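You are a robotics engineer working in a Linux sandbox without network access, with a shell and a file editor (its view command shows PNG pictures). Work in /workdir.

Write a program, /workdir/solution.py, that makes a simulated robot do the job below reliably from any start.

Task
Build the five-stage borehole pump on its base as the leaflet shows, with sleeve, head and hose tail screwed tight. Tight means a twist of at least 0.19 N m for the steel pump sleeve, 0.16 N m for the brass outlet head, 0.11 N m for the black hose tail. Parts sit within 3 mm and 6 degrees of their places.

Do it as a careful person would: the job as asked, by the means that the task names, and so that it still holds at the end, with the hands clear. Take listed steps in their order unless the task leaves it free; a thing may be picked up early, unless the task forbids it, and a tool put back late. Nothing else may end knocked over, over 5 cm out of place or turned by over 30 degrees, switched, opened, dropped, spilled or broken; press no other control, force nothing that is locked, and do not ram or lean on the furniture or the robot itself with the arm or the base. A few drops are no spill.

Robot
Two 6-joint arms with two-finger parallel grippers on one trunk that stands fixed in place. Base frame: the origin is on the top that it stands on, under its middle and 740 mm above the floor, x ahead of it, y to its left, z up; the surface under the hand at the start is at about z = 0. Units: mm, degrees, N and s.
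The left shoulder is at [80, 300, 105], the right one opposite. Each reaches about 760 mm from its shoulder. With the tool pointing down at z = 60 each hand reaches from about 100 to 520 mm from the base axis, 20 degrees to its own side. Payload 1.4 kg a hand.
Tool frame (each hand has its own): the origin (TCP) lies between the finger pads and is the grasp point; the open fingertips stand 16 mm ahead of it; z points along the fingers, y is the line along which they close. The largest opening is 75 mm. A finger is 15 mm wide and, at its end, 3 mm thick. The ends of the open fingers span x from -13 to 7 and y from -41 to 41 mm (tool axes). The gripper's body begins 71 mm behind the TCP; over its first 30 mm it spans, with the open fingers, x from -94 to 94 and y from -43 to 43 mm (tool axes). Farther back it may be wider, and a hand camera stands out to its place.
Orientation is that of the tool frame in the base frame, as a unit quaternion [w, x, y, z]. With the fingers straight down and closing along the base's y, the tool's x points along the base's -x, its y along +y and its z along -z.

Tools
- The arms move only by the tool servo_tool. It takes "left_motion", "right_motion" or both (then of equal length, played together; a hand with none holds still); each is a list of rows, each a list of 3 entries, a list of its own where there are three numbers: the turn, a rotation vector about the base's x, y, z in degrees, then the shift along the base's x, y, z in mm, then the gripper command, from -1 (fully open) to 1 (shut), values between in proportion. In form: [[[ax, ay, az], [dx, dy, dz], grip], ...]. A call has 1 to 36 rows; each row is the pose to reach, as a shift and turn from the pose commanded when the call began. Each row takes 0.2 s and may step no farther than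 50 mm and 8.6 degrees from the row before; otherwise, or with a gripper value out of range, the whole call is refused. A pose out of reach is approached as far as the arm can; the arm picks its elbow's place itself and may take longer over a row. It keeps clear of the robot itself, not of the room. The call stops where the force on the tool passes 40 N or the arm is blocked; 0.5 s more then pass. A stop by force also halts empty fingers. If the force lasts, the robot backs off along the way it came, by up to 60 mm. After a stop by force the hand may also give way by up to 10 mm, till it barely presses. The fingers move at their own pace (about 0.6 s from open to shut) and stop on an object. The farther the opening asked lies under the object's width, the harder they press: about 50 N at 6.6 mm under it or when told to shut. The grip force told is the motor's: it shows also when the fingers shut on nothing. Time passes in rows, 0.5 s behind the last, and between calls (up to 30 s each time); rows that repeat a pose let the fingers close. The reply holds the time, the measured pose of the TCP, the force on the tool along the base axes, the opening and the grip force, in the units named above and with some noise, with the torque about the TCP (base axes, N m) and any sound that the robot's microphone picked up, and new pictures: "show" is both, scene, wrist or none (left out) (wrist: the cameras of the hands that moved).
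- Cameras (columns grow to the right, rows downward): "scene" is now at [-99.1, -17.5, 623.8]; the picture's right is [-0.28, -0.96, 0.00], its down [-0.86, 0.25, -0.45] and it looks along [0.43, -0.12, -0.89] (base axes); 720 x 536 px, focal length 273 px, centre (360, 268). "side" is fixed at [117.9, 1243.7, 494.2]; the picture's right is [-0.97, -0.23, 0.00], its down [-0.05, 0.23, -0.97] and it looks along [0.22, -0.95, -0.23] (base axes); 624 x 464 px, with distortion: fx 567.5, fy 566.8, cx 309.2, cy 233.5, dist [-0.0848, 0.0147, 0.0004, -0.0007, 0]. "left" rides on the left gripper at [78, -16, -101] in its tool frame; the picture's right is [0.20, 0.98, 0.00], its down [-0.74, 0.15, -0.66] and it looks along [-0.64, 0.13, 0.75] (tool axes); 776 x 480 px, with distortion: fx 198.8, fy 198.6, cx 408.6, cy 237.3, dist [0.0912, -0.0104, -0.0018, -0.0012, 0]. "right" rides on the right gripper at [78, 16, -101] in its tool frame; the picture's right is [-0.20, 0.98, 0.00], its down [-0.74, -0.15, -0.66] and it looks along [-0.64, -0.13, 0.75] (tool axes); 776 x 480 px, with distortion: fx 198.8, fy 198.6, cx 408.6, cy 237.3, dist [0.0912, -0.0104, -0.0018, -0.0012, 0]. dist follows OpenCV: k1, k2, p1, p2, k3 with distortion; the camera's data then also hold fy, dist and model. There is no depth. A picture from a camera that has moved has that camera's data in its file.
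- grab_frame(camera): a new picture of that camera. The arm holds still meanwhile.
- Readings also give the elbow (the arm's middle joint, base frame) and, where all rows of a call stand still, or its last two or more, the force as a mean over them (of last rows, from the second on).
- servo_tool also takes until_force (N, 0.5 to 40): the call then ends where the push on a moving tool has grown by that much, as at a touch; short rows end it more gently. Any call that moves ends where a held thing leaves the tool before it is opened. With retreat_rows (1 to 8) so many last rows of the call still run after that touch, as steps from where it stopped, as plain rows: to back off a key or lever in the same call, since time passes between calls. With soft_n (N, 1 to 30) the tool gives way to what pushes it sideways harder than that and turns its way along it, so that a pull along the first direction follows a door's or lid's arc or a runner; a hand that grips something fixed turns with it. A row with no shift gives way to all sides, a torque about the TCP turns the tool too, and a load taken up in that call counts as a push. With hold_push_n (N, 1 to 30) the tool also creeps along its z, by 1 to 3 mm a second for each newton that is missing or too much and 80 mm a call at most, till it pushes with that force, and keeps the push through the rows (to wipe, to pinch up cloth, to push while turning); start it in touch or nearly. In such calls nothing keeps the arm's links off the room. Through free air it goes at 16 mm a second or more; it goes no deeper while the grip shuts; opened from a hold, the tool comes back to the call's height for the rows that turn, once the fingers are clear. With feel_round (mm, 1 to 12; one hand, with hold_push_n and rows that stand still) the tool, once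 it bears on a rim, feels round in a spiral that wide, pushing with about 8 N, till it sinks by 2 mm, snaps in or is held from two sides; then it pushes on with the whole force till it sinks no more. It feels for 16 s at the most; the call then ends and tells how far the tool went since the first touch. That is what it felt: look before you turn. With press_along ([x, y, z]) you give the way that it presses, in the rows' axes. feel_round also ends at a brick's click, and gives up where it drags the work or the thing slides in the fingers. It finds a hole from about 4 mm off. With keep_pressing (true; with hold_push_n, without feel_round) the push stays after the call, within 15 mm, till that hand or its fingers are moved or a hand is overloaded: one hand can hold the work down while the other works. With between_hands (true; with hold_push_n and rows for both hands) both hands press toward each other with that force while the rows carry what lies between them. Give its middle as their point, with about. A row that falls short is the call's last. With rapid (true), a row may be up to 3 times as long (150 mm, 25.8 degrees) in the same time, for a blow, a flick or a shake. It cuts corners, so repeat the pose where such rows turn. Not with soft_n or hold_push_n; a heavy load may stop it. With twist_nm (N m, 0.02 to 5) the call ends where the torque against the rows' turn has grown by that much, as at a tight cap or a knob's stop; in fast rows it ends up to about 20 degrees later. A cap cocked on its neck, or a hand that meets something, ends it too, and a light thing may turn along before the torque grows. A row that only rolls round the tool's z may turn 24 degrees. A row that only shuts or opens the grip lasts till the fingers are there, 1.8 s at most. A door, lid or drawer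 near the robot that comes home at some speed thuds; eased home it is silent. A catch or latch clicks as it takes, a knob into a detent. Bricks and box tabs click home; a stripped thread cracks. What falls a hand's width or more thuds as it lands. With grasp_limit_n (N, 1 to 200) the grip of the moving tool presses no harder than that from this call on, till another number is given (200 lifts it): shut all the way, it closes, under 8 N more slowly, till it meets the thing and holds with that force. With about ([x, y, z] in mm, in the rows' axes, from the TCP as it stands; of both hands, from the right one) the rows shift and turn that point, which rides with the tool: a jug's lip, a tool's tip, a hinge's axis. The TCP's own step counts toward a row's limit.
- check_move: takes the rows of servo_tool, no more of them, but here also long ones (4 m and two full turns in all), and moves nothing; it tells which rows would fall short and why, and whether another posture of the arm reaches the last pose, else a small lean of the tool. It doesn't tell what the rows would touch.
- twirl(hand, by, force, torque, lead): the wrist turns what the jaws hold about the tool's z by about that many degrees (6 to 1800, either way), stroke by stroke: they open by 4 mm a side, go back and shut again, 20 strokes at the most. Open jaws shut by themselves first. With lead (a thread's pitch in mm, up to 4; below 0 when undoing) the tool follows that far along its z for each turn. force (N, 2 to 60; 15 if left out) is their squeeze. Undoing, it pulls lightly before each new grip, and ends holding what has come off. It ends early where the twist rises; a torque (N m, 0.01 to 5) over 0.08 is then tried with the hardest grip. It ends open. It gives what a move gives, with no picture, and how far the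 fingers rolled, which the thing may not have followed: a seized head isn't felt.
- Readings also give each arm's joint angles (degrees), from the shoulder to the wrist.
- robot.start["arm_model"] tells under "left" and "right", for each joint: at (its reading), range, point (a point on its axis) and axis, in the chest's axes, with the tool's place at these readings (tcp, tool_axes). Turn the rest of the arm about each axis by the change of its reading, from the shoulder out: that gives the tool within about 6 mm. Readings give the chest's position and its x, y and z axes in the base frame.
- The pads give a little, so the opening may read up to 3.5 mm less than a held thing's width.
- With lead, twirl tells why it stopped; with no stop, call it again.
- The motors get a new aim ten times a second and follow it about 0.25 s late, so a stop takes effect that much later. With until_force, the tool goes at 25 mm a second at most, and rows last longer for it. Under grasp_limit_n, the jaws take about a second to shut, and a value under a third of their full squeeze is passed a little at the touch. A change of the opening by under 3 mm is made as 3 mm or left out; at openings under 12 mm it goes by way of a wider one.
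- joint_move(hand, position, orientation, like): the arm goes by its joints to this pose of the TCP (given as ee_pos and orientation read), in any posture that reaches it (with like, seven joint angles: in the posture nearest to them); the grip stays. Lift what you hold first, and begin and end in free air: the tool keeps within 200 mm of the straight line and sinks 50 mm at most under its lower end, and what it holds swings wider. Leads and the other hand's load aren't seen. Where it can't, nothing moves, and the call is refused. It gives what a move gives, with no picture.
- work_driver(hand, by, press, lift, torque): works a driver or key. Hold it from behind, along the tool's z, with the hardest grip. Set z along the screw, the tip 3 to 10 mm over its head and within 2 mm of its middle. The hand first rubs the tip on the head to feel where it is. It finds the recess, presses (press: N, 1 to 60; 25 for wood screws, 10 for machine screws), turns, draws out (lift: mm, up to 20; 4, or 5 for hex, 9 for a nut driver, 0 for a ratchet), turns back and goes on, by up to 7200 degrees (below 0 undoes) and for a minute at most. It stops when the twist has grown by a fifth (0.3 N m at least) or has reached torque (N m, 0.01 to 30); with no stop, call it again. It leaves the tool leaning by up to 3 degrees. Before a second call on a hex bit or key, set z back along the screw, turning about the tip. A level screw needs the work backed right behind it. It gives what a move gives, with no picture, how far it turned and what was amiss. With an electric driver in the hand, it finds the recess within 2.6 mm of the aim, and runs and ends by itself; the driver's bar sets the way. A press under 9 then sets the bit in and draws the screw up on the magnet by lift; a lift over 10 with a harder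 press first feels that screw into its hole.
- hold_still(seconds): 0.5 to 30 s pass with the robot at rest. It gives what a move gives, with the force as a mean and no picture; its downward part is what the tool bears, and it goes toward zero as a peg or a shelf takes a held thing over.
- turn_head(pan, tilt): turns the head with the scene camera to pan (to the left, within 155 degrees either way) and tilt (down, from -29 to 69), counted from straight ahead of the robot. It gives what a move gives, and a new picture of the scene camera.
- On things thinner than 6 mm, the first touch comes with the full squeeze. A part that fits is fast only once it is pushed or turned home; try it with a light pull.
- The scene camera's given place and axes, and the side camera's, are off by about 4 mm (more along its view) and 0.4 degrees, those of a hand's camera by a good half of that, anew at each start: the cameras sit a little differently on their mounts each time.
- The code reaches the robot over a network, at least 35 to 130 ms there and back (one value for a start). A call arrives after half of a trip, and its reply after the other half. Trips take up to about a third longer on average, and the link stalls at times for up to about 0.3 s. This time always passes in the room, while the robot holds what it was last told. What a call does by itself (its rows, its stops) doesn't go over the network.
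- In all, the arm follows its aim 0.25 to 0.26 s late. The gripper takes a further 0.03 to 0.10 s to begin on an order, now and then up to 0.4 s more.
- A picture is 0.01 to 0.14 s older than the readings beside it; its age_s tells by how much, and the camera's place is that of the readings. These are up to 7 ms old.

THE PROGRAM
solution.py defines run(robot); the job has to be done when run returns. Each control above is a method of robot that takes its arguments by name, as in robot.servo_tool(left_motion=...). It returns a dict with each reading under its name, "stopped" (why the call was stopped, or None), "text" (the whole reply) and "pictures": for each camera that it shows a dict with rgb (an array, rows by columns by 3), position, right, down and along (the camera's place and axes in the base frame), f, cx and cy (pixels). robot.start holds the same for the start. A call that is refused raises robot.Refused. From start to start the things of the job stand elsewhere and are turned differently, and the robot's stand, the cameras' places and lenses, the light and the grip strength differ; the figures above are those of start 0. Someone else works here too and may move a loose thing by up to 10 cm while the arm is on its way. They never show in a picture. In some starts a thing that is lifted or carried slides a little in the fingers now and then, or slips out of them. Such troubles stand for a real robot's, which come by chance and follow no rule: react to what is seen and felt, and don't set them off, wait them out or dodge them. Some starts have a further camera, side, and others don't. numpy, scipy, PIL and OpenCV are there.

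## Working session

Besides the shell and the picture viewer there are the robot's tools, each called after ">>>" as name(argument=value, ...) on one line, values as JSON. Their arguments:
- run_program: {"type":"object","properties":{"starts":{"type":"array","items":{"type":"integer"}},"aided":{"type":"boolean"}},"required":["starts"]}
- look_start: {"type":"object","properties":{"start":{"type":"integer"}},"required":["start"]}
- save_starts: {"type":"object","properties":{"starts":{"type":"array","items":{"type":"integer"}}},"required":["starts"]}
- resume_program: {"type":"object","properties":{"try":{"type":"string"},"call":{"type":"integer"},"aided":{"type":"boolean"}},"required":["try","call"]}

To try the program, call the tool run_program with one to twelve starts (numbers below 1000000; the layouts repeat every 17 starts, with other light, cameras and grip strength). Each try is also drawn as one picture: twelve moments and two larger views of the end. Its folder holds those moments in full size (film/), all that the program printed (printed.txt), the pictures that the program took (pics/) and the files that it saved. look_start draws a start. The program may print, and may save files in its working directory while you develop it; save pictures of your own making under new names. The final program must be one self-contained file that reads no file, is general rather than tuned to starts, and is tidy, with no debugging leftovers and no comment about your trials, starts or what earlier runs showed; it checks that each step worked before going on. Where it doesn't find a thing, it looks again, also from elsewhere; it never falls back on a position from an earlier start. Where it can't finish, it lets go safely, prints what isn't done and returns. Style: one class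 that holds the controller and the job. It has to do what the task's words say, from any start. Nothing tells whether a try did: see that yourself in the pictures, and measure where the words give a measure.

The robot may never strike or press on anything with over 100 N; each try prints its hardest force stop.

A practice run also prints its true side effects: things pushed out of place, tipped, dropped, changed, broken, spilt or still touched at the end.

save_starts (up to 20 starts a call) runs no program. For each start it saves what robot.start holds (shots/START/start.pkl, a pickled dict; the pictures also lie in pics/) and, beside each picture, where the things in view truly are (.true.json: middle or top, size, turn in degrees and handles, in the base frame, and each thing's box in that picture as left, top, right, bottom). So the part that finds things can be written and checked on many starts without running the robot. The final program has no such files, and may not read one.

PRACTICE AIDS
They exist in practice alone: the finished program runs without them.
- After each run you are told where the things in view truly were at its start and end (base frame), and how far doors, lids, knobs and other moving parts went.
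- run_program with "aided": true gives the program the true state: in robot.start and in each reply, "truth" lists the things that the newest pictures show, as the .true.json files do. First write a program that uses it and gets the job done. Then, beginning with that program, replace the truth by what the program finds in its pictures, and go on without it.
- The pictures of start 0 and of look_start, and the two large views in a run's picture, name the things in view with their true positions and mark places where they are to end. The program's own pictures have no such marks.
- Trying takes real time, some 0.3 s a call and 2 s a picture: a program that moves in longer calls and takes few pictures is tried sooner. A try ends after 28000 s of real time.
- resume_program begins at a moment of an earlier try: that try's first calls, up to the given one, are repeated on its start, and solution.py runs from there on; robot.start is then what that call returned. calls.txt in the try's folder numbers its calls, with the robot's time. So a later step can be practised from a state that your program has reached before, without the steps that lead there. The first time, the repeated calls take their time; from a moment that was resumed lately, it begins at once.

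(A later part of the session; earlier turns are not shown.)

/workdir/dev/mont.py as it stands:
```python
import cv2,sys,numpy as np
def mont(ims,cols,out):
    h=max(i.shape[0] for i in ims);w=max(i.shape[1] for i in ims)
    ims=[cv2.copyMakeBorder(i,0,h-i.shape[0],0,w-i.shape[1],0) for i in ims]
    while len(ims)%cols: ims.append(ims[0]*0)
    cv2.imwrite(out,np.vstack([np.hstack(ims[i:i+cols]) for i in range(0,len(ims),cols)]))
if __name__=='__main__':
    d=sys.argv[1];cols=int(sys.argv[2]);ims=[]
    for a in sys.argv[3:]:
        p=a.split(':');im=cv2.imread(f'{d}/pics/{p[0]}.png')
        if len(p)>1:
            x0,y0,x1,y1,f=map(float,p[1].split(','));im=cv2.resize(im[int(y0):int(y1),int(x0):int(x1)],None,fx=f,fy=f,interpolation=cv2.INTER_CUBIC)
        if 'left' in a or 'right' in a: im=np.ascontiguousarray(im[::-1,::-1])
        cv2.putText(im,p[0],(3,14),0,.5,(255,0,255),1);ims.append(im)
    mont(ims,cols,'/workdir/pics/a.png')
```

```bash
cd /workdir; cat runs/028_start107/out.txt | cut -c1-200 | tail -80
```

```text
[64 113s v28 f36]   inspect [ 0.  -0.1  0.5 -0.1 -0.4] 3.0 TRUE stra [370.0, -20.0] [32.0, 62.0] y-57.0 t0
[64 113s v28 f36] ===== 1 impeller  
[67 121s v29 f36]  pick r h40 c17 impeller [ 251. -133.    9.] t0 b0 s1.59
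[85 155s v36 f47]   enter True calls 4 rim 177.3 r [  0.7   1.  164.2] tilt [ 0.1 -0.3] F [1.3 0.6 0.7] o 15.5
[96 173s v38 f51]   inspect [ 0.3 -0.1  1.4  0.4 -0.4] 3.0 TRUE impe [370.0, -20.0] [72.0, 91.0] y29.0 t0
[96 173s v38 f51] ===== 2 diffuser  
[99 181s v39 f51]  pick r h36 c38 diffuser [ 396. -111.   10.] t0 b0 s1.46
[223 322s v106 f181]   enter False calls 105 rim 78.7 r [ 2.9  0.6 78.9] tilt [-0.9  0.2] F [-5.3  0.  10.6] o 52.5
[223 322s v106 f181] TROUBLE it doesn't find its way in
[230 336s v106 f181]   draw_off True r [  0.1  -0.9 190.6] tilt [0.5 0. ] F [-3.3  0.1 -1.9] o 52.5
[236 348s v107 f182]  SET DOWN diffuser [ 420. -340.   10.] t0 b0 s2.00
[237 352s v107 f182] ===== 2 diffuser  
[238 352s v108 f182]  pick r h42 c21 diffuser [ 426. -335.   10.] t0 b0 s1.48
[259 391s v114 f191]   enter True calls 4 rim 78.7 r [ 1.1  1.3 71.6] tilt [-0.7 -0.3] F [-2.1  0.3  4.6] o 52.8
[263 395s v116 f203]   inspect [ 0.8  0.2  1.1 -0.3 -0.1] 3.0 TRUE diff [371.0, -20.0] [72.0, 91.0] y-137.0 t0
[263 395s v116 f203] ===== 3 impeller  
[266 408s v117 f203]  pick l h40 c20 impeller [360. 182.   9.] t0 b0 s1.45
[284 441s v124 f214]   enter True calls 4 rim 177.3 l [ -0.7  -1.3 164.3] tilt [ 0.2 -0.1] F [ 1.5 -0.5  0.4] o 15.5
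[298 468s v126 f218]   inspect [-0.3 -0.1  0.5 -0.7 -0.2] 3.0 TRUE impe [370.0, -20.0] [91.0, 110.0] y151.0 t0
[298 468s v126 f218] ===== 4 diffuser  
[301 477s v127 f218]  pick r h42 c22 diffuser [ 470. -441.   10.] t0 b0 s1.54
[329 526s v138 f236]   enter True calls 10 rim 97.7 r [ 0.9  0.2 93.9] tilt [-0.1 -0.3] F [-5.4  0.2  9.6] o 52.5
[334 531s v140 f247]   inspect [0.8 0.3 0.9 0.4 0.2] 3.0 TRUE diff [371.0, -20.0] [91.0, 110.0] y69.0 t0
[334 531s v140 f247] ===== 5 impeller  
[337 546s v141 f247]  pick r h40 c21 impeller [214.  93.   9.] t0 b0 s1.55
[363 591s v153 f267]   enter True calls 10 rim 177.3 r [ -0.4   1.1 165.1] tilt [-0.3 -0.1] F [1.3 0.4 1.2] o 15.5
[373 606s v155 f271]   inspect [-0.7 -0.4  0.3  0.1 -0.4] 3.0 TRUE impe [370.0, -20.0] [110.0, 129.0] y-146.0 t0
[373 606s v155 f271] ===== 6 diffuser  
[376 616s v156 f271]  pick r h42 c23 diffuser [ 364. -240.   10.] t0 b0 s1.55
[395 654s v162 f280]   enter True calls 4 rim 116.7 r [  0.3   1.4 108.3] tilt [-0.6 -0.4] F [-2.3 -1.1  6.9] o 52.5
[399 658s v164 f290]   inspect [ 0.5  0.1 -0.6  0.2 -0.5] 3.0 TRUE diff [370.0, -19.0] [110.0, 129.0] y-143.0 t0
[399 658s v164 f290] ===== 7 impeller  
[402 671s v165 f290]  pick r h40 c25 impeller [278. 176.   9.] t0 b0 s1.41
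[423 708s v174 f305]   enter True calls 7 rim 177.3 r [ -0.3   1.3 164.2] tilt [-0.2  0. ] F [1.1 0.9 0.6] o 15.2
[432 722s v176 f309]   inspect [-0.6 -0.5  0.4  0.3 -0.4] 3.0 TRUE impe [370.0, -20.0] [129.0, 148.0] y-34.0 t0
[432 722s v176 f309] ===== 8 diffuser  
[435 731s v177 f309]  pick r h42 c24 diffuser [ 257. -233.   10.] t0 b0 s1.63
[454 767s v183 f318]   enter True calls 4 rim 135.7 r [  0.5   0.3 127.5] tilt [-0.4 -0. ] F [-1.7 -0.7  3.5] o 52.8
[458 771s v185 f322]   inspect [-0.2  0.   0.5  0.1 -0.1] 3.0 TRUE diff [371.0, -20.0] [129.0, 148.0] y-69.0 t0
[458 771s v185 f322] ===== 9 impeller  
[461 780s v186 f322]  pick r h40 c40 impeller [ 67. 119.   9.] t0 b0 s1.46
[488 826s v198 f342]   enter True calls 10 rim 177.3 r [ -1.6   1.3 165.5] tilt [-0.5 -0. ] F [0.7 0.5 0.7] o 15.5
[493 831s v200 f346]   inspect [-0.6 -0.7  0.2 -0.1 -0.8] 3.0 TRUE impe [370.0, -20.0] [148.0, 167.0] y-146.0 t0
[493 831s v200 f346] ===== 10 diffuser  
[496 840s v201 f346]  pick l h42 c31 diffuser [281.  -5.  10.] t0 b0 s1.51
[531 902s v218 f377]   enter True calls 20 rim 154.7 l [ -0.3  -1.1 148.4] tilt [-0.4  0. ] F [1.5 1.4 1.2] o 52.8
[535 906s v220 f384]   inspect [-0.4 -0.6  1.3  0.6  0.4] 3.0 TRUE diff [371.0, -20.0] [148.0, 167.0] y-89.0 t0
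[535 906s v220 f384] ===== 11 spider  
[538 917s v221 f384]  pick l h40 c34 spider [384.  70.   6.] t0 b0 s1.59
[561 958s v231 f400]   enter True calls 7 rim 177.3 l [ -0.4  -1.  166.9] tilt [-0.3  0. ] F [0.8 0.6 1. ] o 52.5
[565 961s v233 f404]   inspect [-0.5 -0.1  0.1 -0.2  0. ] 3.0 TRUE spid [370.0, -20.0] [167.0, 179.0] y50.0 t0
[565 961s v233 f404] ===== 12 sleeve  
[568 970s v234 f404]  pick l h35 c46 head [454. 157.  19.] t0 b0 s1.36
[581 995s v236 f406]  SET DOWN head [420. 360.  19.] t0 b0 s2.00
[585 998s v239 f406]  pick r h45 c46 valve [ 488. -146.   13.] t0 b0 s1.40
[598 1028s v241 f408]  SET DOWN valve [ 420. -240.   13.] t0 b0 s2.00
[600 1031s v242 f408]  pick r h45 c44 valve [ 423. -238.   13.] t0 b0 s1.41
[613 1056s v244 f410]  SET DOWN valve [ 420. -360.   13.] t0 b0 s2.00
[619 1059s v249 f410] TROUBLE it can't be picked up
[621 1076s v249 f410] ===== 12 sleeve  
[631 1076s v259 f410] TROUBLE it can't be picked up
[633 1107s v259 f410] ===== 12 sleeve  
[643 1107s v269 f410] TROUBLE it can't be picked up
[645 1141s v269 f410] ===== 12 sleeve  
[655 1141s v279 f410] TROUBLE it can't be picked up
[657 1174s v279 f410] ===== 12 sleeve  
[667 1174s v289 f410] TROUBLE it can't be picked up
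[670 1208s v289 f410] ===== 12 sleeve  
[676 1208s v295 f410]  pick l h60 c23 sleeve [411. 503.  64.] t0 b0 s1.07
[678 1228s v296 f411]   LOCATE None
[678 1228s v296 f411] PICK FAILED 74.9
[683 1232s v300 f411] TROUBLE it can't be picked up
[685 1246s v300 f411] ===== 12 sleeve  
[695 1246s v310 f411] TROUBLE it can't be picked up
[697 1275s v310 f411] ===== 12 sleeve  
[707 1275s v320 f411] TROUBLE it can't be picked up
[709 1304s v320 f411] ===== 12 sleeve  
[719 1304s v330 f411] TROUBLE it can't be picked up
Not done: fit the sleeve, fit the head, fit the valve, fit the tail (it can't be picked up).
sim 1332 real 2102 cpu 558
```

```bash
cd /workdir; cat runs/028_start115/out.txt | cut -c1-190 | head -230
```

```text
[0 0s v-1 f-1] ===== 0 strainer  
[32 69s v15 f14] [(6, array([-0.2, -0.3,  0.6,  0. , -1.1,  0.6])), (6, array([-0.3, -0.9,  1.5,  1.7,  2.4, -2. ]))] 16
[32 69s v15 f14] ===== 0 strainer  
[33 69s v16 f14]  pick l h44 c34 strainer [552. 280.  15.] t0 b0 s1.56
[60 114s v26 f31]   enter True calls 10 rim 70.4 l [-1.1  0.7 59.8] tilt [-0.1  0.1] F [-5.5  1.2  5.7] o 58.9
[64 117s v28 f35]   inspect [-0.3  0.7  0.2  0.2 -0.2] 3.0 TRUE stra [370.0, -19.0] [32.0, 62.0] y159.0 t0
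[64 117s v28 f35] ===== 1 impeller  
[67 126s v29 f35]  pick r h40 c19 impeller [274. -84.   9.] t0 b0 s1.67
[69 139s v30 f36]   LOCATE impeller [314. -56.   6.] t0 b54 s0.34
[71 141s v31 f37]   LOCATE impeller [319. -55.   4.] t1 b53 s0.29
[73 143s v32 f38]   LOCATE impeller [320. -54.   3.] t1 b52 s0.31
[81 154s v32 f38] PICK FAILED 74.6
[83 158s v33 f38]  pick l h40 c19 impeller [331. 420.   9.] t0 b0 s1.54
   STOPPED 94 stopped in row 10 (left hand): the held thing left the tool; the commanded pose is now the measured one
   HEARD 94 thud
[94 182s v36 f41] TROUBLE a part slipped out of the fingers
[97 189s v36 f41] ===== 1 impeller  
[98 189s v37 f41]  pick l h40 c19 impeller [321. 133.   9.] t0 b0 s1.66
[100 200s v38 f45]   LOCATE impeller [319. 136.   8.] t1 b147 s0.77
[102 202s v39 f46]   LOCATE impeller [320. 138.   9.] t1 b152 s0.76
[124 229s v49 f64]   enter True calls 10 rim 177.3 l [  1.2  -0.8 166.1] tilt [-0.3  0.1] F [2.  0.3 1.5] o 16.0
[139 253s v51 f68]   inspect [ 0.1 -0.3  1.4 -0.9 -0.5] 3.0 TRUE impe [370.0, -20.0] [72.0, 91.0] y-89.0 t0
[139 253s v51 f68] ===== 2 diffuser  
[142 260s v52 f68]  pick r h42 c29 diffuser [ 453. -118.   10.] t0 b0 s1.57
[169 307s v62 f85]   enter True calls 10 rim 78.7 r [-0.3  1.1 72. ] tilt [-0.4 -0.1] F [-6.1 -0.1  6. ] o 53.1
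[173 311s v64 f97]   inspect [-0.  -0.5  1.2 -0.3 -0.2] 3.0 TRUE diff [370.0, -21.0] [72.0, 91.0] y133.0 t0
[173 311s v64 f97] ===== 3 impeller  
[176 325s v65 f97]  pick r h40 c20 impeller [263.  -6.   9.] t0 b0 s1.70
[178 335s v66 f101]   LOCATE impeller [263.  -5.  12.] t1 b-101 s0.82
[200 364s v76 f119]   enter True calls 10 rim 177.3 r [ -0.2   0.1 164.8] tilt [-0.4 -0.1] F [ 0.9 -0.5 -0.3] o 15.7
[208 374s v78 f123]   inspect [ 0.2  0.4  0.7 -0.2 -1. ] 3.0 TRUE impe [370.0, -20.0] [91.0, 110.0] y-88.0 t0
[208 374s v78 f123] ===== 4 diffuser  
[211 382s v79 f123]  pick r h42 c19 diffuser [ 358. -204.   10.] t0 b0 s1.57
[236 426s v88 f137]   enter True calls 7 rim 97.7 r [ 0.3  0.5 88.4] tilt [-0.5 -0. ] F [-1.1 -0.1  2.4] o 53.1
[240 430s v90 f141]   inspect [ 0.9  0.   1.   0.  -0.1] 3.0 TRUE diff [371.0, -20.0] [91.0, 110.0] y-63.0 t0
[240 430s v90 f141] ===== 5 impeller  
[243 439s v91 f141]  pick l h40 c46 impeller [284.  45.   9.] t0 b0 s1.71
[245 448s v92 f145]   LOCATE impeller [281.  46.   9.] t1 b103 s0.77
[267 478s v102 f163]   enter True calls 10 rim 177.3 l [  0.4   0.  165. ] tilt [-0.1 -0.1] F [ 1.7 -0.9  0.1] o 15.7
[277 494s v104 f167]   inspect [-0.2  0.4  0.3  0.1 -0.8] 3.0 TRUE impe [370.0, -20.0] [110.0, 129.0] y-88.0 t0
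[277 494s v104 f167] ===== 6 diffuser  
[280 503s v105 f167]  pick r h42 c21 diffuser [ 456. -407.   10.] t0 b0 s1.54
[307 554s v116 f185]   enter True calls 10 rim 116.7 r [  0.8   0.2 107.6] tilt [-0.5 -0.1] F [-0.7 -0.   2.5] o 52.8
[311 558s v118 f189]   inspect [0.7 0.6 1.1 0.  0.3] 3.0 TRUE diff [371.0, -19.0] [110.0, 129.0] y49.0 t0
[311 558s v118 f189] ===== 7 impeller  
[314 568s v119 f189]  pick r h40 c36 impeller [178. 245.   9.] t0 b0 s1.69
[316 580s v120 f193]   LOCATE impeller [178. 258.  20.] t3 b-76 s0.77
[318 583s v121 f194]   LOCATE impeller [180. 257.  20.] t2 b-78 s0.78
[343 622s v131 f212]   enter True calls 10 rim 177.3 r [  0.9   0.6 165.4] tilt [-0.3  0. ] F [2.6 0.  1. ] o 15.7
[352 637s v133 f216]   inspect [-0.9 -0.3  0.3 -0.1 -0.7] 3.0 TRUE impe [370.0, -20.0] [129.0, 148.0] y-154.0 t0
[352 637s v133 f216] ===== 8 diffuser  
[355 647s v134 f216]  pick r h42 c23 diffuser [ 515. -270.   10.] t0 b0 s1.51
[378 691s v142 f227]   enter True calls 4 rim 135.7 r [  0.1   0.4 126.4] tilt [-0.4 -0.1] F [-1.7  0.8  4.4] o 53.1
[382 694s v144 f231]   inspect [ 0.1  0.1  0.5 -0.2 -0.1] 3.0 TRUE diff [371.0, -19.0] [129.0, 148.0] y150.0 t0
[382 694s v144 f231] ===== 9 impeller  
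[387 712s v146 f231]  HAND SURVEY right 6
[390 724s v147 f231]  HAND SURVEY left 7
[391 731s v147 f231]  pick l h48 c64 impeller [516. 224.   9.] t0 b0 s0.97
[393 736s v148 f236]   LOCATE impeller [510. 222.   7.] t145 b176 s0.59
[393 736s v148 f236] PICK FAILED 74.9
[395 741s v149 f236]  pick l h35 c46 spider [451. 145.   6.] t0 b0 s1.64
[408 770s v151 f238]  SET DOWN spider [420. 360.   6.] t0 b0 s2.00
[410 773s v152 f238]  pick l h5 c45 spider [425. 352.   6.] t0 b0 s1.63
[425 803s v155 f241]  SET DOWN spider [400. 170.   6.] t0 b0 s2.00
[427 806s v156 f241]  pick l h15 c44 spider [405. 166.   6.] t0 b0 s1.64
[440 835s v158 f243]  SET DOWN spider [420. 360.   6.] t0 b0 s2.00
[442 838s v159 f243]  pick l h5 c44 spider [422. 352.   6.] t0 b0 s1.64
[457 868s v162 f246]  SET DOWN spider [400. 170.   6.] t0 b0 s2.00
[459 872s v163 f246]  pick l h15 c44 spider [403. 166.   6.] t0 b0 s1.62
[472 900s v165 f248]  SET DOWN spider [420. 360.   6.] t0 b0 s2.00
[474 904s v166 f248]  pick l h5 c45 spider [425. 352.   6.] t0 b0 s1.59
[489 934s v169 f251]  SET DOWN spider [400. 170.   6.] t0 b0 s2.00
[491 938s v170 f251]  pick l h15 c44 spider [403. 166.   6.] t0 b0 s1.67
[504 966s v172 f253]  SET DOWN spider [420. 360.   6.] t0 b0 s2.00
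[506 969s v173 f253]  pick l h5 c45 spider [425. 352.   6.] t0 b0 s1.61
[521 999s v176 f256]  SET DOWN spider [400. 170.   6.] t0 b0 s2.00
[523 1002s v177 f256]  pick l h15 c44 spider [403. 166.   6.] t0 b0 s1.66
[540 1033s v180 f259]  SET DOWN spider [420. 360.   6.] t0 b0 s2.00
[540 1033s v180 f259] TROUBLE it can't be picked up
[543 1040s v180 f259] ===== 9 impeller  
[544 1040s v181 f259]  pick l h5 c44 spider [422. 352.   6.] t0 b0 s1.61
[559 1070s v184 f262]  SET DOWN spider [400. 170.   6.] t0 b0 s2.00
[561 1073s v185 f262]  pick l h15 c44 spider [403. 166.   6.] t0 b0 s1.65
[574 1101s v187 f264]  SET DOWN spider [420. 360.   6.] t0 b0 s2.00
[576 1105s v188 f264]  pick l h5 c44 spider [422. 354.   6.] t0 b0 s1.67
[591 1135s v191 f267]  SET DOWN spider [400. 170.   6.] t0 b0 s2.00
[593 1138s v192 f267]  pick l h15 c44 spider [403. 166.   6.] t0 b0 s1.66
[606 1166s v194 f269]  SET DOWN spider [420. 360.   6.] t0 b0 s2.00
[608 1169s v195 f269]  pick l h5 c45 spider [425. 352.   6.] t0 b0 s1.58
[623 1199s v198 f272]  SET DOWN spider [400. 170.   6.] t0 b0 s2.00
[625 1202s v199 f272]  pick l h15 c44 spider [403. 166.   6.] t0 b0 s1.65
[638 1230s v201 f274]  SET DOWN spider [420. 360.   6.] t0 b0 s2.00
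[640 1234s v202 f274]  pick l h5 c45 spider [425. 355.   6.] t0 b0 s1.60
[655 1264s v205 f277]  SET DOWN spider [400. 170.   6.] t0 b0 s2.00
[657 1267s v206 f277]  pick l h15 c44 spider [403. 166.   6.] t0 b0 s1.63
[670 1296s v208 f279]  SET DOWN spider [420. 360.   6.] t0 b0 s2.00
[672 1299s v209 f279]  pick l h5 c44 spider [422. 352.   6.] t0 b0 s1.59
[687 1329s v212 f282]  SET DOWN spider [400. 170.   6.] t0 b0 s2.00
[689 1333s v213 f282]  pick l h15 c44 spider [403. 166.   6.] t0 b0 s1.62
[704 1363s v216 f285]  SET DOWN spider [420. 360.   6.] t0 b0 s2.00
[704 1363s v216 f285] TROUBLE it can't be picked up
[707 1369s v216 f285] ===== 9 impeller  
[708 1369s v217 f285]  pick l h5 c45 spider [425. 352.   6.] t0 b0 s1.58
[723 1400s v220 f288]  SET DOWN spider [400. 170.   6.] t0 b0 s2.00
[725 1404s v221 f288]  pick l h5 c44 spider [400. 165.   6.] t0 b0 s1.63
[738 1434s v223 f290]  SET DOWN spider [420. 360.   6.] t0 b0 s2.00
[740 1437s v224 f290]  pick l h5 c45 spider [425. 352.   6.] t0 b0 s1.64
[755 1468s v227 f293]  SET DOWN spider [400. 170.   6.] t0 b0 s2.00
[757 1471s v228 f293]  pick l h15 c45 spider [405. 164.   6.] t0 b0 s1.61
[770 1500s v230 f295]  SET DOWN spider [420. 360.   6.] t0 b0 s2.00
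[772 1504s v231 f295]  pick l h5 c44 spider [422. 352.   6.] t0 b0 s1.62
[787 1534s v234 f298]  SET DOWN spider [400. 170.   6.] t0 b0 s2.00
[789 1538s v235 f298]  pick l h15 c44 spider [403. 166.   6.] t0 b0 s1.64
[802 1566s v237 f300]  SET DOWN spider [420. 360.   6.] t0 b0 s2.00
[804 1569s v238 f300]  pick l h5 c44 spider [422. 352.   6.] t0 b0 s1.63
[819 1598s v241 f303]  SET DOWN spider [400. 170.   6.] t0 b0 s2.00
[821 1602s v242 f303]  pick l h15 c44 spider [403. 166.   6.] t0 b0 s1.62
[834 1629s v244 f305]  SET DOWN spider [420. 360.   6.] t0 b0 s2.00
[836 1632s v245 f305]  pick l h5 c45 spider [425. 352.   6.] t0 b0 s1.62
[851 1662s v248 f308]  SET DOWN spider [400. 170.   6.] t0 b0 s2.00
[853 1665s v249 f308]  pick l h15 c44 spider [403. 166.   6.] t0 b0 s1.65
   STOPPED 860 stopped in row 1 (left hand): the held thing left the tool; the commanded pose is now the measured one
[860 1680s v250 f309] TROUBLE a part slipped out of the fingers
[863 1688s v250 f309] ===== 9 impeller  
[864 1688s v251 f309]  pick l h5 c44 spider [400. 167.   6.] t0 b0 s1.67
[866 1696s v252 f313]   LOCATE spider [397. 170.   5.] t1 b-34 s0.84
[877 1716s v253 f314]  SET DOWN spider [420. 360.   6.] t0 b0 s2.00
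[879 1720s v254 f314]  pick l h5 c44 spider [422. 352.   6.] t0 b0 s1.64
[881 1727s v255 f318]   LOCATE spider [419. 359.   4.] t2 b-27 s0.85
[883 1729s v256 f319]   LOCATE spider [418. 361.   3.] t2 b-35 s0.86
[894 1749s v257 f320]  SET DOWN spider [400. 170.   6.] t0 b0 s2.00
[896 1753s v258 f320]  pick l h25 c44 spider [403. 166.   6.] t0 b0 s1.66
[898 1761s v259 f324]   LOCATE spider [401. 169.   4.] t1 b-45 s0.86
[909 1781s v260 f325]  SET DOWN spider [420. 360.   6.] t0 b0 s2.00
[911 1784s v261 f325]  pick l h5 c45 spider [425. 352.   6.] t0 b0 s1.63
[913 1792s v262 f329]   LOCATE spider [421. 359.   4.] t2 b-28 s0.86
[915 1794s v263 f330]   LOCATE spider [421. 362.   4.] t2 b-24 s0.85
[926 1814s v264 f331]  SET DOWN spider [400. 170.   6.] t0 b0 s2.00
[928 1818s v265 f331]  pick l h25 c44 spider [403. 166.   6.] t0 b0 s1.67
[930 1826s v266 f335]   LOCATE spider [401. 170.   4.] t1 b-36 s0.85
[941 1846s v267 f336]  SET DOWN spider [420. 360.   6.] t0 b0 s2.00
[943 1850s v268 f336]  pick l h5 c44 spider [422. 352.   6.] t0 b0 s1.58
[945 1858s v269 f340]   LOCATE spider [420. 360.   4.] t2 b-24 s0.85
[947 1860s v270 f341]   LOCATE spider [419. 362.   4.] t2 b-28 s0.86
[958 1880s v271 f342]  SET DOWN spider [400. 170.   6.] t0 b0 s2.00
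[960 1884s v272 f342]  pick l h25 c44 spider [403. 166.   6.] t0 b0 s1.64
[962 1892s v273 f346]   LOCATE spider [401. 170.   4.] t1 b-39 s0.87
[973 1912s v274 f347]  SET DOWN spider [420. 360.   6.] t0 b0 s2.00
[975 1915s v275 f347]  pick l h5 c45 spider [425. 352.   6.] t0 b0 s1.62
[977 1923s v276 f351]   LOCATE spider [420. 359.   3.] t1 b-24 s0.84
[979 1926s v277 f352]   LOCATE spider [419. 361.   4.] t2 b-31 s0.87
[990 1946s v278 f353]  SET DOWN spider [400. 170.   6.] t0 b0 s2.00
[992 1949s v279 f353]  pick l h25 c44 spider [403. 166.   6.] t0 b0 s1.65
[994 1957s v280 f357]   LOCATE spider [400. 169.   4.] t1 b-38 s0.86
[1005 1977s v281 f358]  SET DOWN spider [420. 360.   6.] t0 b0 s2.00
[1007 1981s v282 f358]  pick l h5 c45 spider [425. 352.   6.] t0 b0 s1.60
[1009 1988s v283 f362]   LOCATE spider [421. 360.   4.] t2 b-28 s0.86
[1011 1991s v284 f363]   LOCATE spider [421. 362.   3.] t1 b-36 s0.85
[1022 2011s v285 f364]  SET DOWN spider [400. 170.   6.] t0 b0 s2.00
[1022 2011s v285 f364] TROUBLE it can't be picked up
[1025 2018s v285 f364] ===== 9 impeller  
[1026 2018s v286 f364]  pick l h25 c44 spider [403. 166.   6.] t0 b0 s1.63
[1028 2026s v287 f368]   LOCATE spider [402. 169.   4.] t1 b-39 s0.87
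[1039 2046s v288 f369]  SET DOWN spider [420. 360.   6.] t0 b0 s2.00
[1041 2049s v289 f369]  pick l h5 c44 spider [422. 352.   6.] t0 b0 s1.63
[1043 2057s v290 f373]   LOCATE spider [419. 358.   4.] t2 b-36 s0.84
[1045 2059s v291 f374]   LOCATE spider [419. 361.   4.] t2 b-23 s0.85
[1056 2078s v292 f375]  SET DOWN spider [400. 170.   6.] t0 b0 s2.00
[1058 2082s v293 f375]  pick l h35 c44 spider [403. 168.   6.] t0 b0 s1.64
[1060 2090s v294 f379]   LOCATE spider [400. 171.   4.] t1 b-28 s0.86
[1071 2110s v295 f380]  SET DOWN spider [420. 360.   6.] t0 b0 s2.00
[1073 2114s v296 f380]  pick l h5 c45 spider [425. 352.   6.] t0 b0 s1.63
[1075 2121s v297 f384]   LOCATE spider [421. 359.   4.] t2 b-30 s0.86
[1077 2123s v298 f385]   LOCATE spider [421. 361.   4.] t2 b-26 s0.84
[1091 2147s v299 f386]  SET DOWN spider [400. 170.   6.] t0 b0 s2.00
[1093 2150s v300 f386]  pick l h25 c44 spider [403. 166.   6.] t0 b0 s1.66
[1095 2158s v301 f390]   LOCATE spider [401. 168.   4.] t1 b-29 s0.86
[1106 2178s v302 f391]  SET DOWN spider [420. 360.   6.] t0 b0 s2.00
[1108 2181s v303 f391]  pick l h5 c45 spider [425. 352.   6.] t0 b0 s1.59
[1110 2189s v304 f395]   LOCATE spider [420. 358.   4.] t2 b-28 s0.85
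[1112 2191s v305 f396]   LOCATE spider [420. 361.   4.] t2 b-33 s0.87
[1123 2211s v306 f397]  SET DOWN spider [400. 170.   6.] t0 b0 s2.00
[1125 2214s v307 f397]  pick l h5 c44 spider [400. 167.   6.] t0 b0 s1.66
[1127 2222s v308 f401]   LOCATE spider [398. 172.   5.] t1 b-18 s0.87
   STOPPED 1133 stopped in row 9 (left hand): the held thing left the tool; the commanded pose is now the measured one
[1133 2234s v308 f401] TROUBLE a part slipped out of the fingers
[1136 2241s v308 f401] ===== 9 impeller  
[1137 2241s v309 f401]  pick l h15 c45 spider [425. 263.   6.] t0 b0 s1.62
[1139 2249s v310 f405]   LOCATE spider [423. 267.   4.] t1 b-37 s0.86
[1150 2269s v311 f406]  SET DOWN spider [410. 400.   6.] t0 b0 s2.00
[1152 2272s v312 f406]  pick l h15 c45 spider [414. 391.   6.] t0 b0 s1.65
[1154 2279s v313 f410]   LOCATE spider [411. 399.   3.] t2 b-31 s0.87
[1156 2282s v314 f411]   LOCATE spider [411. 401.   3.] t2 b-29 s0.87
   STOPPED 1162 stopped in row 10 (left hand): the held thing left the tool; the commanded pose is now the measured one
[1162 2294s v314 f411] TROUBLE a part slipped out of the fingers
[1165 2301s v314 f411] ===== 9 impeller  
[1166 2301s v315 f411]  pick l h35 c44 spider [405. 183.   6.] t0 b0 s1.64
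[1168 2309s v316 f415]   LOCATE spider [403. 186.   3.] t1 b-38 s0.86
[1170 2312s v317 f416]   LOCATE spider [404. 188.   4.] t1 b-38 s0.84
[1181 2330s v318 f417]  SET DOWN spider [420. 360.   6.] t0 b0 s2.00
[1183 2334s v319 f417]  pick l h5 c45 spider [425. 352.   6.] t0 b0 s1.62
[1185 2342s v320 f421]   LOCATE spider [422. 360.   4.] t1 b-32 s0.87
[1187 2344s v321 f422]   LOCATE spider [421. 362.   4.] t2 b-35 s0.86
[1198 2364s v322 f423]  SET DOWN spider [400. 170.   6.] t0 b0 s2.00
[1200 2368s v323 f423]  pick l h25 c45 spider [405. 164.   6.] t0 b0 s1.62
[1202 2376s v324 f427]   LOCATE spider [403. 168.   4.] t1 b-30 s0.86
[1213 2396s v325 f428]  SET DOWN spider [420. 360.   6.] t0 b0 s2.00
[1215 2400s v326 f428]  pick l h5 c44 spider [422. 352.   6.] t0 b0 s1.62
[1217 2408s v327 f432]   LOCATE spider [420. 359.   4.] t2 b-26 s0.86
[1219 2410s v328 f433]   LOCATE spider [419. 362.   4.] t2 b-26 s0.85
[1231 2431s v329 f434]  SET DOWN spider [400. 170.   6.] t0 b0 s2.00
[1233 2435s v330 f434]  pick l h25 c44 spider [403. 166.   6.] t0 b0 s1.64
[1235 2443s v331 f438]   LOCATE spider [402. 169.   4.] t1 b-32 s0.87
[1246 2464s v332 f439]  SET DOWN spider [420. 360.   6.] t0 b0 s2.00
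[1248 2467s v333 f439]  pick l h5 c45 spider [425. 355.   6.] t0 b0 s1.61
[1250 2476s v334 f443]   LOCATE spider [420. 361.   4.] t2 b-21 s0.86
[1252 2478s v335 f444]   LOCATE spider [419. 363.   4.] t2 b-27 s0.85
[1263 2498s v336 f445]  SET DOWN spider [400. 170.   6.] t0 b0 s2.00
[1266 2503s v337 f445]  pick l h25 c44 spider [403. 166.   6.] t0 b0 s1.66
[1268 2512s v338 f449]   LOCATE spider [400. 169.   4.] t1 b-36 s0.86
[1279 2532s v339 f450]  SET DOWN spider [420. 360.   6.] t0 b0 s2.00
[1281 2536s v340 f450]  pick l h5 c45 spider [425. 355.   6.] t0 b0 s1.56
[1283 2544s v341 f454]   LOCATE spider [420. 360.   4.] t2 b-17 s0.86
[1285 2546s v342 f455]   LOCATE spider [420. 362.   4.] t2 b-27 s0.86
[1296 2567s v343 f456]  SET DOWN spider [400. 170.   6.] t0 b0 s2.00
[1298 2570s v344 f456]  pick l h25 c44 spider [403. 166.   6.] t0 b0 s1.66
[1300 2579s v345 f460]   LOCATE spider [401. 170.   4.] t1 b-27 s0.86
[1311 2599s v346 f461]  SET DOWN spider [420. 360.   6.] t0 b0 s2.00
[1313 2602s v347 f461]  pick l h5 c44 spider [422. 354.   6.] t0 b0 s1.60
[1315 2610s v348 f465]   LOCATE spider [418. 360.   4.] t2 b-22 s0.86
```

```bash
cd /workdir; sed -n '/===== 12 sleeve/,$p' runs/028_start102/out.txt | cut -c1-170 | grep -v "^.*stroke 100 tw 0.00" | head -70; for s in 103 104 106 8 112 117 118; do echo == $s; grep -E "FAILED|TROUBLE|LOCATE|SURVEY|STOPPED|HEARD|SET DOWN|screwed|enter False|calls [2-9][0-9]|^sim" runs/028_start$s/out.txt | cut -c1-150; done
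```

```text
[413 768s v151 f239] ===== 12 sleeve  
[416 777s v152 f239]  pick l h60 c38 sleeve [246. -20.  30.] t90 b20 s1.51
[422 793s v153 f240] TROUBLE a part slipped out of the fingers
[425 803s v153 f240] ===== 12 sleeve  
[426 803s v154 f240]  pick r h70 c39 sleeve [239.  -6.  30.] t90 b10 s1.43
[428 814s v155 f245]   LOCATE sleeve [246.  -6.  25.] t82 b16 s0.48
[428 814s v155 f245] GLIDE FAILED hover
[429 814s v156 f246]   LOCATE sleeve [247.  -5.  23.] t82 b16 s0.51
[429 814s v156 f246] GLIDE FAILED hover
[430 814s v157 f247]   LOCATE sleeve [247.  -5.  22.] t82 b16 s0.51
[430 814s v157 f247] GLIDE FAILED hover
[430 814s v157 f247] GLIDE FAILED pick
[430 814s v157 f247] GLIDE FAILED settle
[430 814s v157 f247] GLIDE FAILED settle
[430 814s v157 f247] GLIDE FAILED settle
[430 814s v157 f247] GLIDE FAILED settle
[432 819s v157 f247] GLIDE FAILED pick
[432 819s v157 f247] PICK FAILED 75.0
[434 827s v158 f247]  pick l h70 c39 sleeve [239.  -6.  30.] t90 b10 s1.45
[436 837s v159 f252]   LOCATE sleeve [240.  -3.  33.] t90 b16 s0.69
[468 898s v175 f282]   enter True calls 20 rim 177.3 l [ -0.6  -0.9 164.9] tilt [ 0.3 -0.1] F [ 1.1 -0.3 -1.7] o 59.6
[476 910s v177 f286]   inspect [ 0.3 -0.3  1.2 -0.1  0. ] 3.0 TRUE slee [370.0, -20.0] [67.0, 194.0] y-176.0 t0
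[476 910s v177 f286] ===== 13 tighten  
[574 1108s v178 f287]    stroke 78 tw 0.66 [-0.5 -0.9 60.3]
[582 1120s v178 f287]    stroke 6 tw 0.87 [ 0.1  4.4 60.5]
[585 1126s v178 f287]   screwed sleeve right 3.0111111111111106
[585 1126s v178 f287] ===== 13 head  
[587 1130s v179 f287]  pick l h44 c36 head [470.  54.  19.] t0 b0 s1.59
[601 1151s v184 f294]    sight l [  0.4  -4.  197.2] tilt [0.5 0.1] F [ 2.3  0.  -2.5] o 59.2 TRUE head [368.0, -23.0] [198.0, 237.0] y-101.0 t0
[604 1154s v186 f298]    sight l [ -0.1  -0.2 192.6] tilt [0.2 0.1] F [ 2.3  0.2 -1.5] o 59.2 TRUE head [370.0, -19.0] [194.0, 232.0] y-101.0 t0
[607 1157s v188 f302]    sight l [ -0.1  -0.2 184.2] tilt [0.7 0. ] F [ 1.8 -0.8 -1.2] o 59.2 TRUE head [370.0, -20.0] [186.0, 224.0] y-102.0 t0
[607 1157s v188 f302]   enter True calls 6 rim 187.5 l [ -0.1  -0.2 184.2] tilt [0.7 0. ] F [ 1.8 -0.8 -1.2] o 59.2
[611 1162s v190 f306]   inspect [-0.2  0.3 -0.5  0.5  0.7] 3.0 TRUE head [370.0, -20.0] [186.0, 224.0] y-102.0 t0
[611 1162s v190 f306] ===== 14 tighten  
[711 1359s v191 f307]    stroke 84 tw 0.67 [ -0.6  -0.1 179.9]
[717 1370s v191 f307]    stroke 6 tw 0.49 [ -0.6   2.4 180.9]
[720 1375s v191 f307]   screwed head right 3.0277777777777772
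[720 1375s v191 f307] ===== 14 valve  
[722 1380s v192 f307]  pick r h40 c23 valve [ 326. -355.   13.] t0 b0 s1.61
[740 1405s v199 f318]   enter True calls 4 rim 218.0 r [ -0.3   1.8 206.8] tilt [-0.3 -0.3] F [ 1.2 -0.6  1.1] o 11.0
[744 1409s v201 f322]   inspect [-0.5  0.7 -0.1 -0.3 -0. ] 3.0 TRUE valv [370.0, -19.0] [208.0, 234.0] y-108.0 t0
[744 1409s v201 f322] ===== 15 tail  
[747 1416s v202 f322]  pick r h44 c34 tail [ 218. -312.   23.] t0 b0 s1.75
[763 1439s v208 f330]    sight r [  0.4   3.2 239.1] tilt [-0.4 -0. ] F [-2.1  0.2 -2.6] o 23.6 TRUE tail [368.0, -17.0] [239.0, 287.0] y178.0 t2
[767 1442s v210 f334]    sight r [ -0.4   0.6 221.5] tilt [0.2 0.1] F [1.9 0.3 1.5] o 23.6 TRUE tail [369.0, -20.0] [222.0, 269.0] y178.0 t1
[770 1445s v212 f338]    sight r [ -0.4   0.1 212.2] tilt [0.7 0.1] F [ 1.5 -0.1  1.1] o 23.6 TRUE tail [370.0, -20.0] [213.0, 259.0] y178.0 t0
[770 1445s v212 f338]   enter True calls 6 rim 218.0 r [ -0.4   0.1 212.2] tilt [0.7 0.1] F [ 1.5 -0.1  1.1] o 23.6
[774 1450s v214 f342]   inspect [-0.5 -0.3  1.1  0.   0.3] 3.0 TRUE tail [370.0, -20.0] [213.0, 259.0] y178.0 t0
[774 1450s v214 f342] ===== 16 tighten  
[869 1640s v215 f343]    stroke 80 tw 1.22 [ -1.3   0.4 206.2]
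[875 1650s v215 f343]    stroke 6 tw 1.03 [ -0.3   3.4 207.1]
[878 1656s v215 f343]   screwed tail right 3.016666666666666
The pump is built.
sim 1663 real 2379 cpu 294
== 103
[104 192s v44 f60]   LOCATE diffuser [466. -15.  18.] t0 b14 s0.29
[106 194s v45 f61]   LOCATE None
[106 194s v45 f61] PICK FAILED 75.0
[566 1088s v171 f256]   screwed sleeve right 3.0277777777777772
[701 1346s v184 f276]   screwed head right 3.0277777777777772
[872 1649s v211 f317]   screwed tail right 3.0333333333333328
sim 1656 real 2289 cpu 264
== 104
[465 876s v180 f282]   enter True calls 24 rim 177.3 l [  0.1   0.8 164.2] tilt [ 0.3 -0.1] F [-0.   0.3 -1.3] o 59.8
[599 1153s v185 f291]   screwed sleeve right 3.0111111111111106
[748 1418s v207 f328]   screwed head right 3.0499999999999994
[929 1729s v244 f389]   screwed tail right 3.0111111111111106
sim 1737 real 2723 cpu 297
== 106
[547 1040s v164 f250]   screwed sleeve right 3.0111111111111106
[685 1289s v179 f274]   screwed head right 3.0277777777777772
[775 1400s v226 f357]   enter True calls 39 rim 218.0 r [ -0.8  -0.1 211.3] tilt [ 1.9 -0.1] F [1.2 0.2 3.2] o 23.5
[884 1610s v229 f362]   screwed tail right 3.016666666666666
sim 1617 real 2259 cpu 270
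== 8
[164 212s v88 f156]   enter False calls 114 rim 70.4 l [-1.8  0.6 66.6] tilt [-0.5  0.7] F [-5.2 -0.5  7.9] o 58.8
[164 212s v88 f156] TROUBLE it doesn't find its way in
[178 241s v89 f157]  SET DOWN strainer [410. 400.  15.] t0 b0 s2.00
[396 672s v164 f290]   LOCATE None
[396 672s v164 f290] PICK FAILED 74.7
[488 839s v202 f354]   enter True calls 20 rim 177.3 l [ -0.6   0.1 164.4] tilt [-0.2  0. ] F [ 1.4 -0.9  1.2] o 15.6
[569 992s v237 f410]   LOCATE None
[569 992s v237 f410] PICK FAILED 75.0
[706 1277s v248 f426]   screwed sleeve right 3.0111111111111106
[759 1365s v268 f460]  SET DOWN head [ 410. -400.   19.] t0 b0 s2.00
    s.say('=====',len(s.built)-2,s.unscrewed() and 'tighten' or s.remaining()[0][0],'DOUBT'*s.in_doubt,'REVERSED'*s.reversed)
sim 1365 real 2044 cpu 332
== 112
[551 1071s v171 f272]   screwed sleeve left 3.0111111111111106
[601 1157s v187 f297]  SET DOWN head [410. 400.  19.] t0 b0 s2.00
    s.say('=====',len(s.built)-2,s.unscrewed() and 'tighten' or s.remaining()[0][0],'DOUBT'*s.in_doubt,'REVERSED'*s.reversed)
sim 1157 real 1705 cpu 265
== 117
[162 301s v61 f81]   LOCATE None
[162 301s v61 f81] PICK FAILED 74.6
[325 613s v117 f162]  SET DOWN impeller [190.  40.   9.] t0 b0 s2.00
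[553 1065s v164 f235]   screwed sleeve right 3.0277777777777772
[584 1109s v178 f258] TRAVEL FAILED park
[588 1120s v179 f260] TRAVEL FAILED park
[602 1144s v181 f262]  SET DOWN head [190.  40.  19.] t0 b0 s2.00
    s.say('=====',len(s.built)-2,s.unscrewed() and 'tighten' or s.remaining()[0][0],'DOUBT'*s.in_doubt,'REVERSED'*s.reversed)
sim 1144 real 1644 cpu 246
== 118
[35 74s v17 f15]   LOCATE None
[35 74s v17 f15] PICK FAILED 74.9
[551 1048s v164 f236]   screwed sleeve right 3.0277777777777772
[555 1057s v166 f236]  HAND SURVEY right 2
[558 1064s v167 f236]  HAND SURVEY left 2
[561 1071s v168 f236]  HAND SURVEY left 2
[564 1078s v169 f236]  HAND SURVEY right 3
[612 1160s v185 f262]  SET DOWN head [ 410. -400.   19.] t0 b0 s2.00
    s.say('=====',len(s.built)-2,s.unscrewed() and 'tighten' or s.remaining()[0][0],'DOUBT'*s.in_doubt,'REVERSED'*s.reversed)
sim 1160 real 1717 cpu 243
```

```bash
cd /workdir/dev; cat mock.py; cat ed.py; cat show.py; ls ../runs/028_start115 | head -50
```

```text
import pickle,json,sys,glob,time
from sol import *
from dbg import KIND
np.set_printoptions(precision=0,suppress=True,linewidth=200)
BY={4:-121,16:-121,6:-70,10:80,15:-221}
class Mock(PumpBuilder):
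    def look(s,arm=None): return None
    def check_hold(s,*a): pass
    def search(s,kind): s.park()
    def hover(s,way): return True
    def drive(s,paths,*a,**k):
        for arm,p in paths: arm.joints=p[-1]
        return True
    def travel(s,arm,goal): arm.joints=goal;return True
    def glide(s,arm,*t,**k):
        r=super().glide(arm,*t,**k)
        if not r: s.out.append('GLIDE!'+sys._getframe(1).f_code.co_name)
        return r
    def set_jaws(s,arm,o,**k): arm.opening=o or s.w-1.5
    def pick(s,way):
        s.w=way.width;h=np.degrees(np.arctan2(-way.grip[2,0]*way.end[2,2],-way.grip[2,2]*way.end[2,2]))
        s.out.append(f'{way.part.kind[:3]}:{way.arm.name[0]}{h:.0f}/{way.cost:.0f}');return super().pick(way)
    def set_down(s,arm,*a):
        t=time.process_time();super().set_down(arm,*a);p=s.parts[-1]
        s.out.append(f'>{middle(p.kind,p.frame)[:2]}t{tilt_of(p.frame):.0f}({time.process_time()-t:.0f}s)')
def layout(n,seed=0):
    st=pickle.load(open(f'../shots/{n}/start.pkl','rb'));s=Mock(SimpleNamespace(start=st));s.out=[]
    T={}
    for f in glob.glob(f'../shots/{n}/pics/*.true.json'):
        for t in json.load(open(f))['things']: T[tuple(t['centre'])]=t
    s.base=pose((372,BY.get(n,-20),0));rng=np.random.default_rng(seed+n)
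    for t in T.values():
        k=KIND.get(t['name'])
        if k: s.parts.append(SimpleNamespace(kind=k,frame=resting(k,t['centre'],*((90,t['yaw']%180) if k=='sleeve' and t['centre'][2]<40 else ())),score=2))
    for a in s.arms: a.joints=PARKED.copy();a.offsets=rng.normal(size=6)*[.7,.7,.7,3,3,3]
    bare=(BENCH[...,0]<545)|(abs(BENCH[...,1]+50)>220)
    s.bare=10*cv2.distanceTransform(np.pad(bare,1).astype(np.uint8),cv2.DIST_L2,5)[1:-1,1:-1]
    return s
def put(s,kind,seat):
    a=s.fetch(kind,seat);a.held=None;a.opening=75;s.built.append((kind,seat))
if __name__=='__main__':
  for n in map(int,sys.argv[2:]):
    s=layout(n,int(sys.argv[1]));t=time.time()
    try:
        for kind,seat in STEPS:
            if not s.loose(kind): s.out.append('-'+kind[:3]);s.built.append((kind,seat));continue
            if kind=='head':
                s.out.append('|FLIP');a=s.fetch(kind,seat);a.held=None
                part=SimpleNamespace(kind=kind,frame=s.base@pose(UP*178.5),score=3);s.take_off(part,seat);s.park()
                a,grip,sw=s.stroke_plan('sleeve',SHAFT_TOP+15-60.5);s.out.append(f'undo {a.name[0]}{sw}')
                a.joints=joints_for(a,s.over_base(a,75,sw)@grip);a.held=SimpleNamespace(kind='sleeve',width=58,frame=squared(inv(grip)));s.w=60
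                s.unscrew=lambda k:a;s.turn_sleeve_over();s.built.append(STEPS[11]);put(s,*STEPS[12]);s.out.append('|')
            put(s,kind,seat)
            if kind in THREADS: a,g,sw=s.stroke_plan(kind);s.out.append(f'S{a.name[0]}{sw}')
    except RuntimeError as e: s.out.append('ERROR '+str(e))
    print(n,round(time.time()-t),*[o for o in s.out if not(o[:3] in('imp','dif','str','spi') and int(o.split('/')[1])<35)],flush=True)
import glob
def sub(old,new,count=1):
    hits=[p for p in sorted(glob.glob('/workdir/dev/src/*.py')) if old in open(p).read()]
    assert len(hits)==1,(len(hits),old)
    s=open(hits[0]).read();assert s.count(old)==count,(s.count(old),old)
    open(hits[0],'w').write(s.replace(old,new))
"""show.py RUN COLS SIZE item...   item: fN (find N overlay), vN[:span[:z]] (view N round the pump), wN (whole view)"""
import sys,pickle,glob,numpy as np,cv2
from sol import *
from mont import mont
np.set_printoptions(precision=2,suppress=True,linewidth=200)
def load(run): return pickle.load(open(glob.glob(f'/workdir/runs/{run}*/log.pkl')[0] if not glob.glob(f'/workdir/runs/{run}/log.pkl') else f'/workdir/runs/{run}/log.pkl','rb'))
def view_of(L,n,f=None):
    d=L['views'][n];e=f or d
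    return SimpleNamespace(rgb=cv2.imdecode(d['png'],1).astype(np.float32),frame=e['frame'].copy(),hidden=cv2.imdecode(e['hidden'],0),tones=None,field=None,focal=d['focal'],centre=d['centre'],dist=d['dist'])
def zoom(view,centre,span,size,pts=(),text='',mask=False):
    C=view.frame[:3,3];a=unit(np.array(centre)-C);r=unit(np.cross(a,UP));d=np.cross(a,r);D=norm(centre-C)
    g=(np.arange(size)-size/2)*span/size;px=project(view,centre+g[None,:,None]*r+g[:,None,None]*d)
    im=np.clip(255*(np.clip(sample(view.rgb,px),0,255)/255)**.8,0,255).astype(np.uint8)[...,::-1].copy()
    if mask: im[cv2.Canny((sample(view.hidden.astype(np.float32),px)>.5).astype(np.uint8)*255,50,100)>0]=(255,200,0)
    for k,p in enumerate(pts):
        q=p-C;z=q@a
        for u,v in zip(q@r/z*D*size/span+size/2,q@d/z*D*size/span+size/2): cv2.circle(im,(int(u*16),int(v*16)),14,[(0,255,0),(255,0,255),(255,255,0)][k%3],-1,cv2.LINE_AA,4)
    cv2.putText(im,text,(3,14),0,.5,(0,255,255),1)
    return im
def draw(L,it,size):
    p=it[1:].split(':');n=int(p[0])
    if it[0]=='f':
        f=L['finds'][n];v=view_of(L,f['view'],f);F=f['res'].frame;P=in_picture(v,edges(f['model'],v,F),F)[0]
        A=apply(F,edges(f['model'],v,F)[:,:3]);c=(A.min(0)+A.max(0))/2
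        return zoom(v,c,float(p[1]) if len(p)>1 else max(np.ptp(A,axis=0).max()*1.35,60),size,[P],f"{it} v{f['view']} {f['res'].score:.2f}",True)
    v=view_of(L,n);d=L['views'][n]
    if it[0]=='w':
        im=v.rgb[...,::-1].astype(np.uint8);im=im if d['cam']=='scene' else im[::-1,::-1]
        return cv2.resize(im,None,fx=size/480,fy=size/480)
    top=max(z+height(k) for k,z in d['built'])
    return zoom(v,d['base'][:3,3]+UP*(float(p[2]) if len(p)>2 else top),float(p[1]) if len(p)>1 else 90,size,(),it+' '+d['cam'])
if __name__=='__main__':
    L=load(sys.argv[1]);mont([draw(L,it,int(sys.argv[3])) for it in sys.argv[4:]],int(sys.argv[2]),'/workdir/pics/a.png')
calls.txt
film.png
out.txt
printed.txt
solution.py
state_0_0.00.pkl
state_1025_2017.60.pkl
state_1136_2241.30.pkl
state_1165_2301.00.pkl
state_1331_2640.20.pkl
state_139_252.90.pkl
state_1454_2893.50.pkl
state_173_311.00.pkl
state_208_374.00.pkl
state_240_430.10.pkl
state_277_494.40.pkl
state_311_557.90.pkl
state_32_68.80.pkl
state_352_636.60.pkl
state_382_694.50.pkl
state_543_1040.00.pkl
state_64_117.40.pkl
state_707_1369.30.pkl
state_863_1687.60.pkl
state_97_188.90.pkl
```

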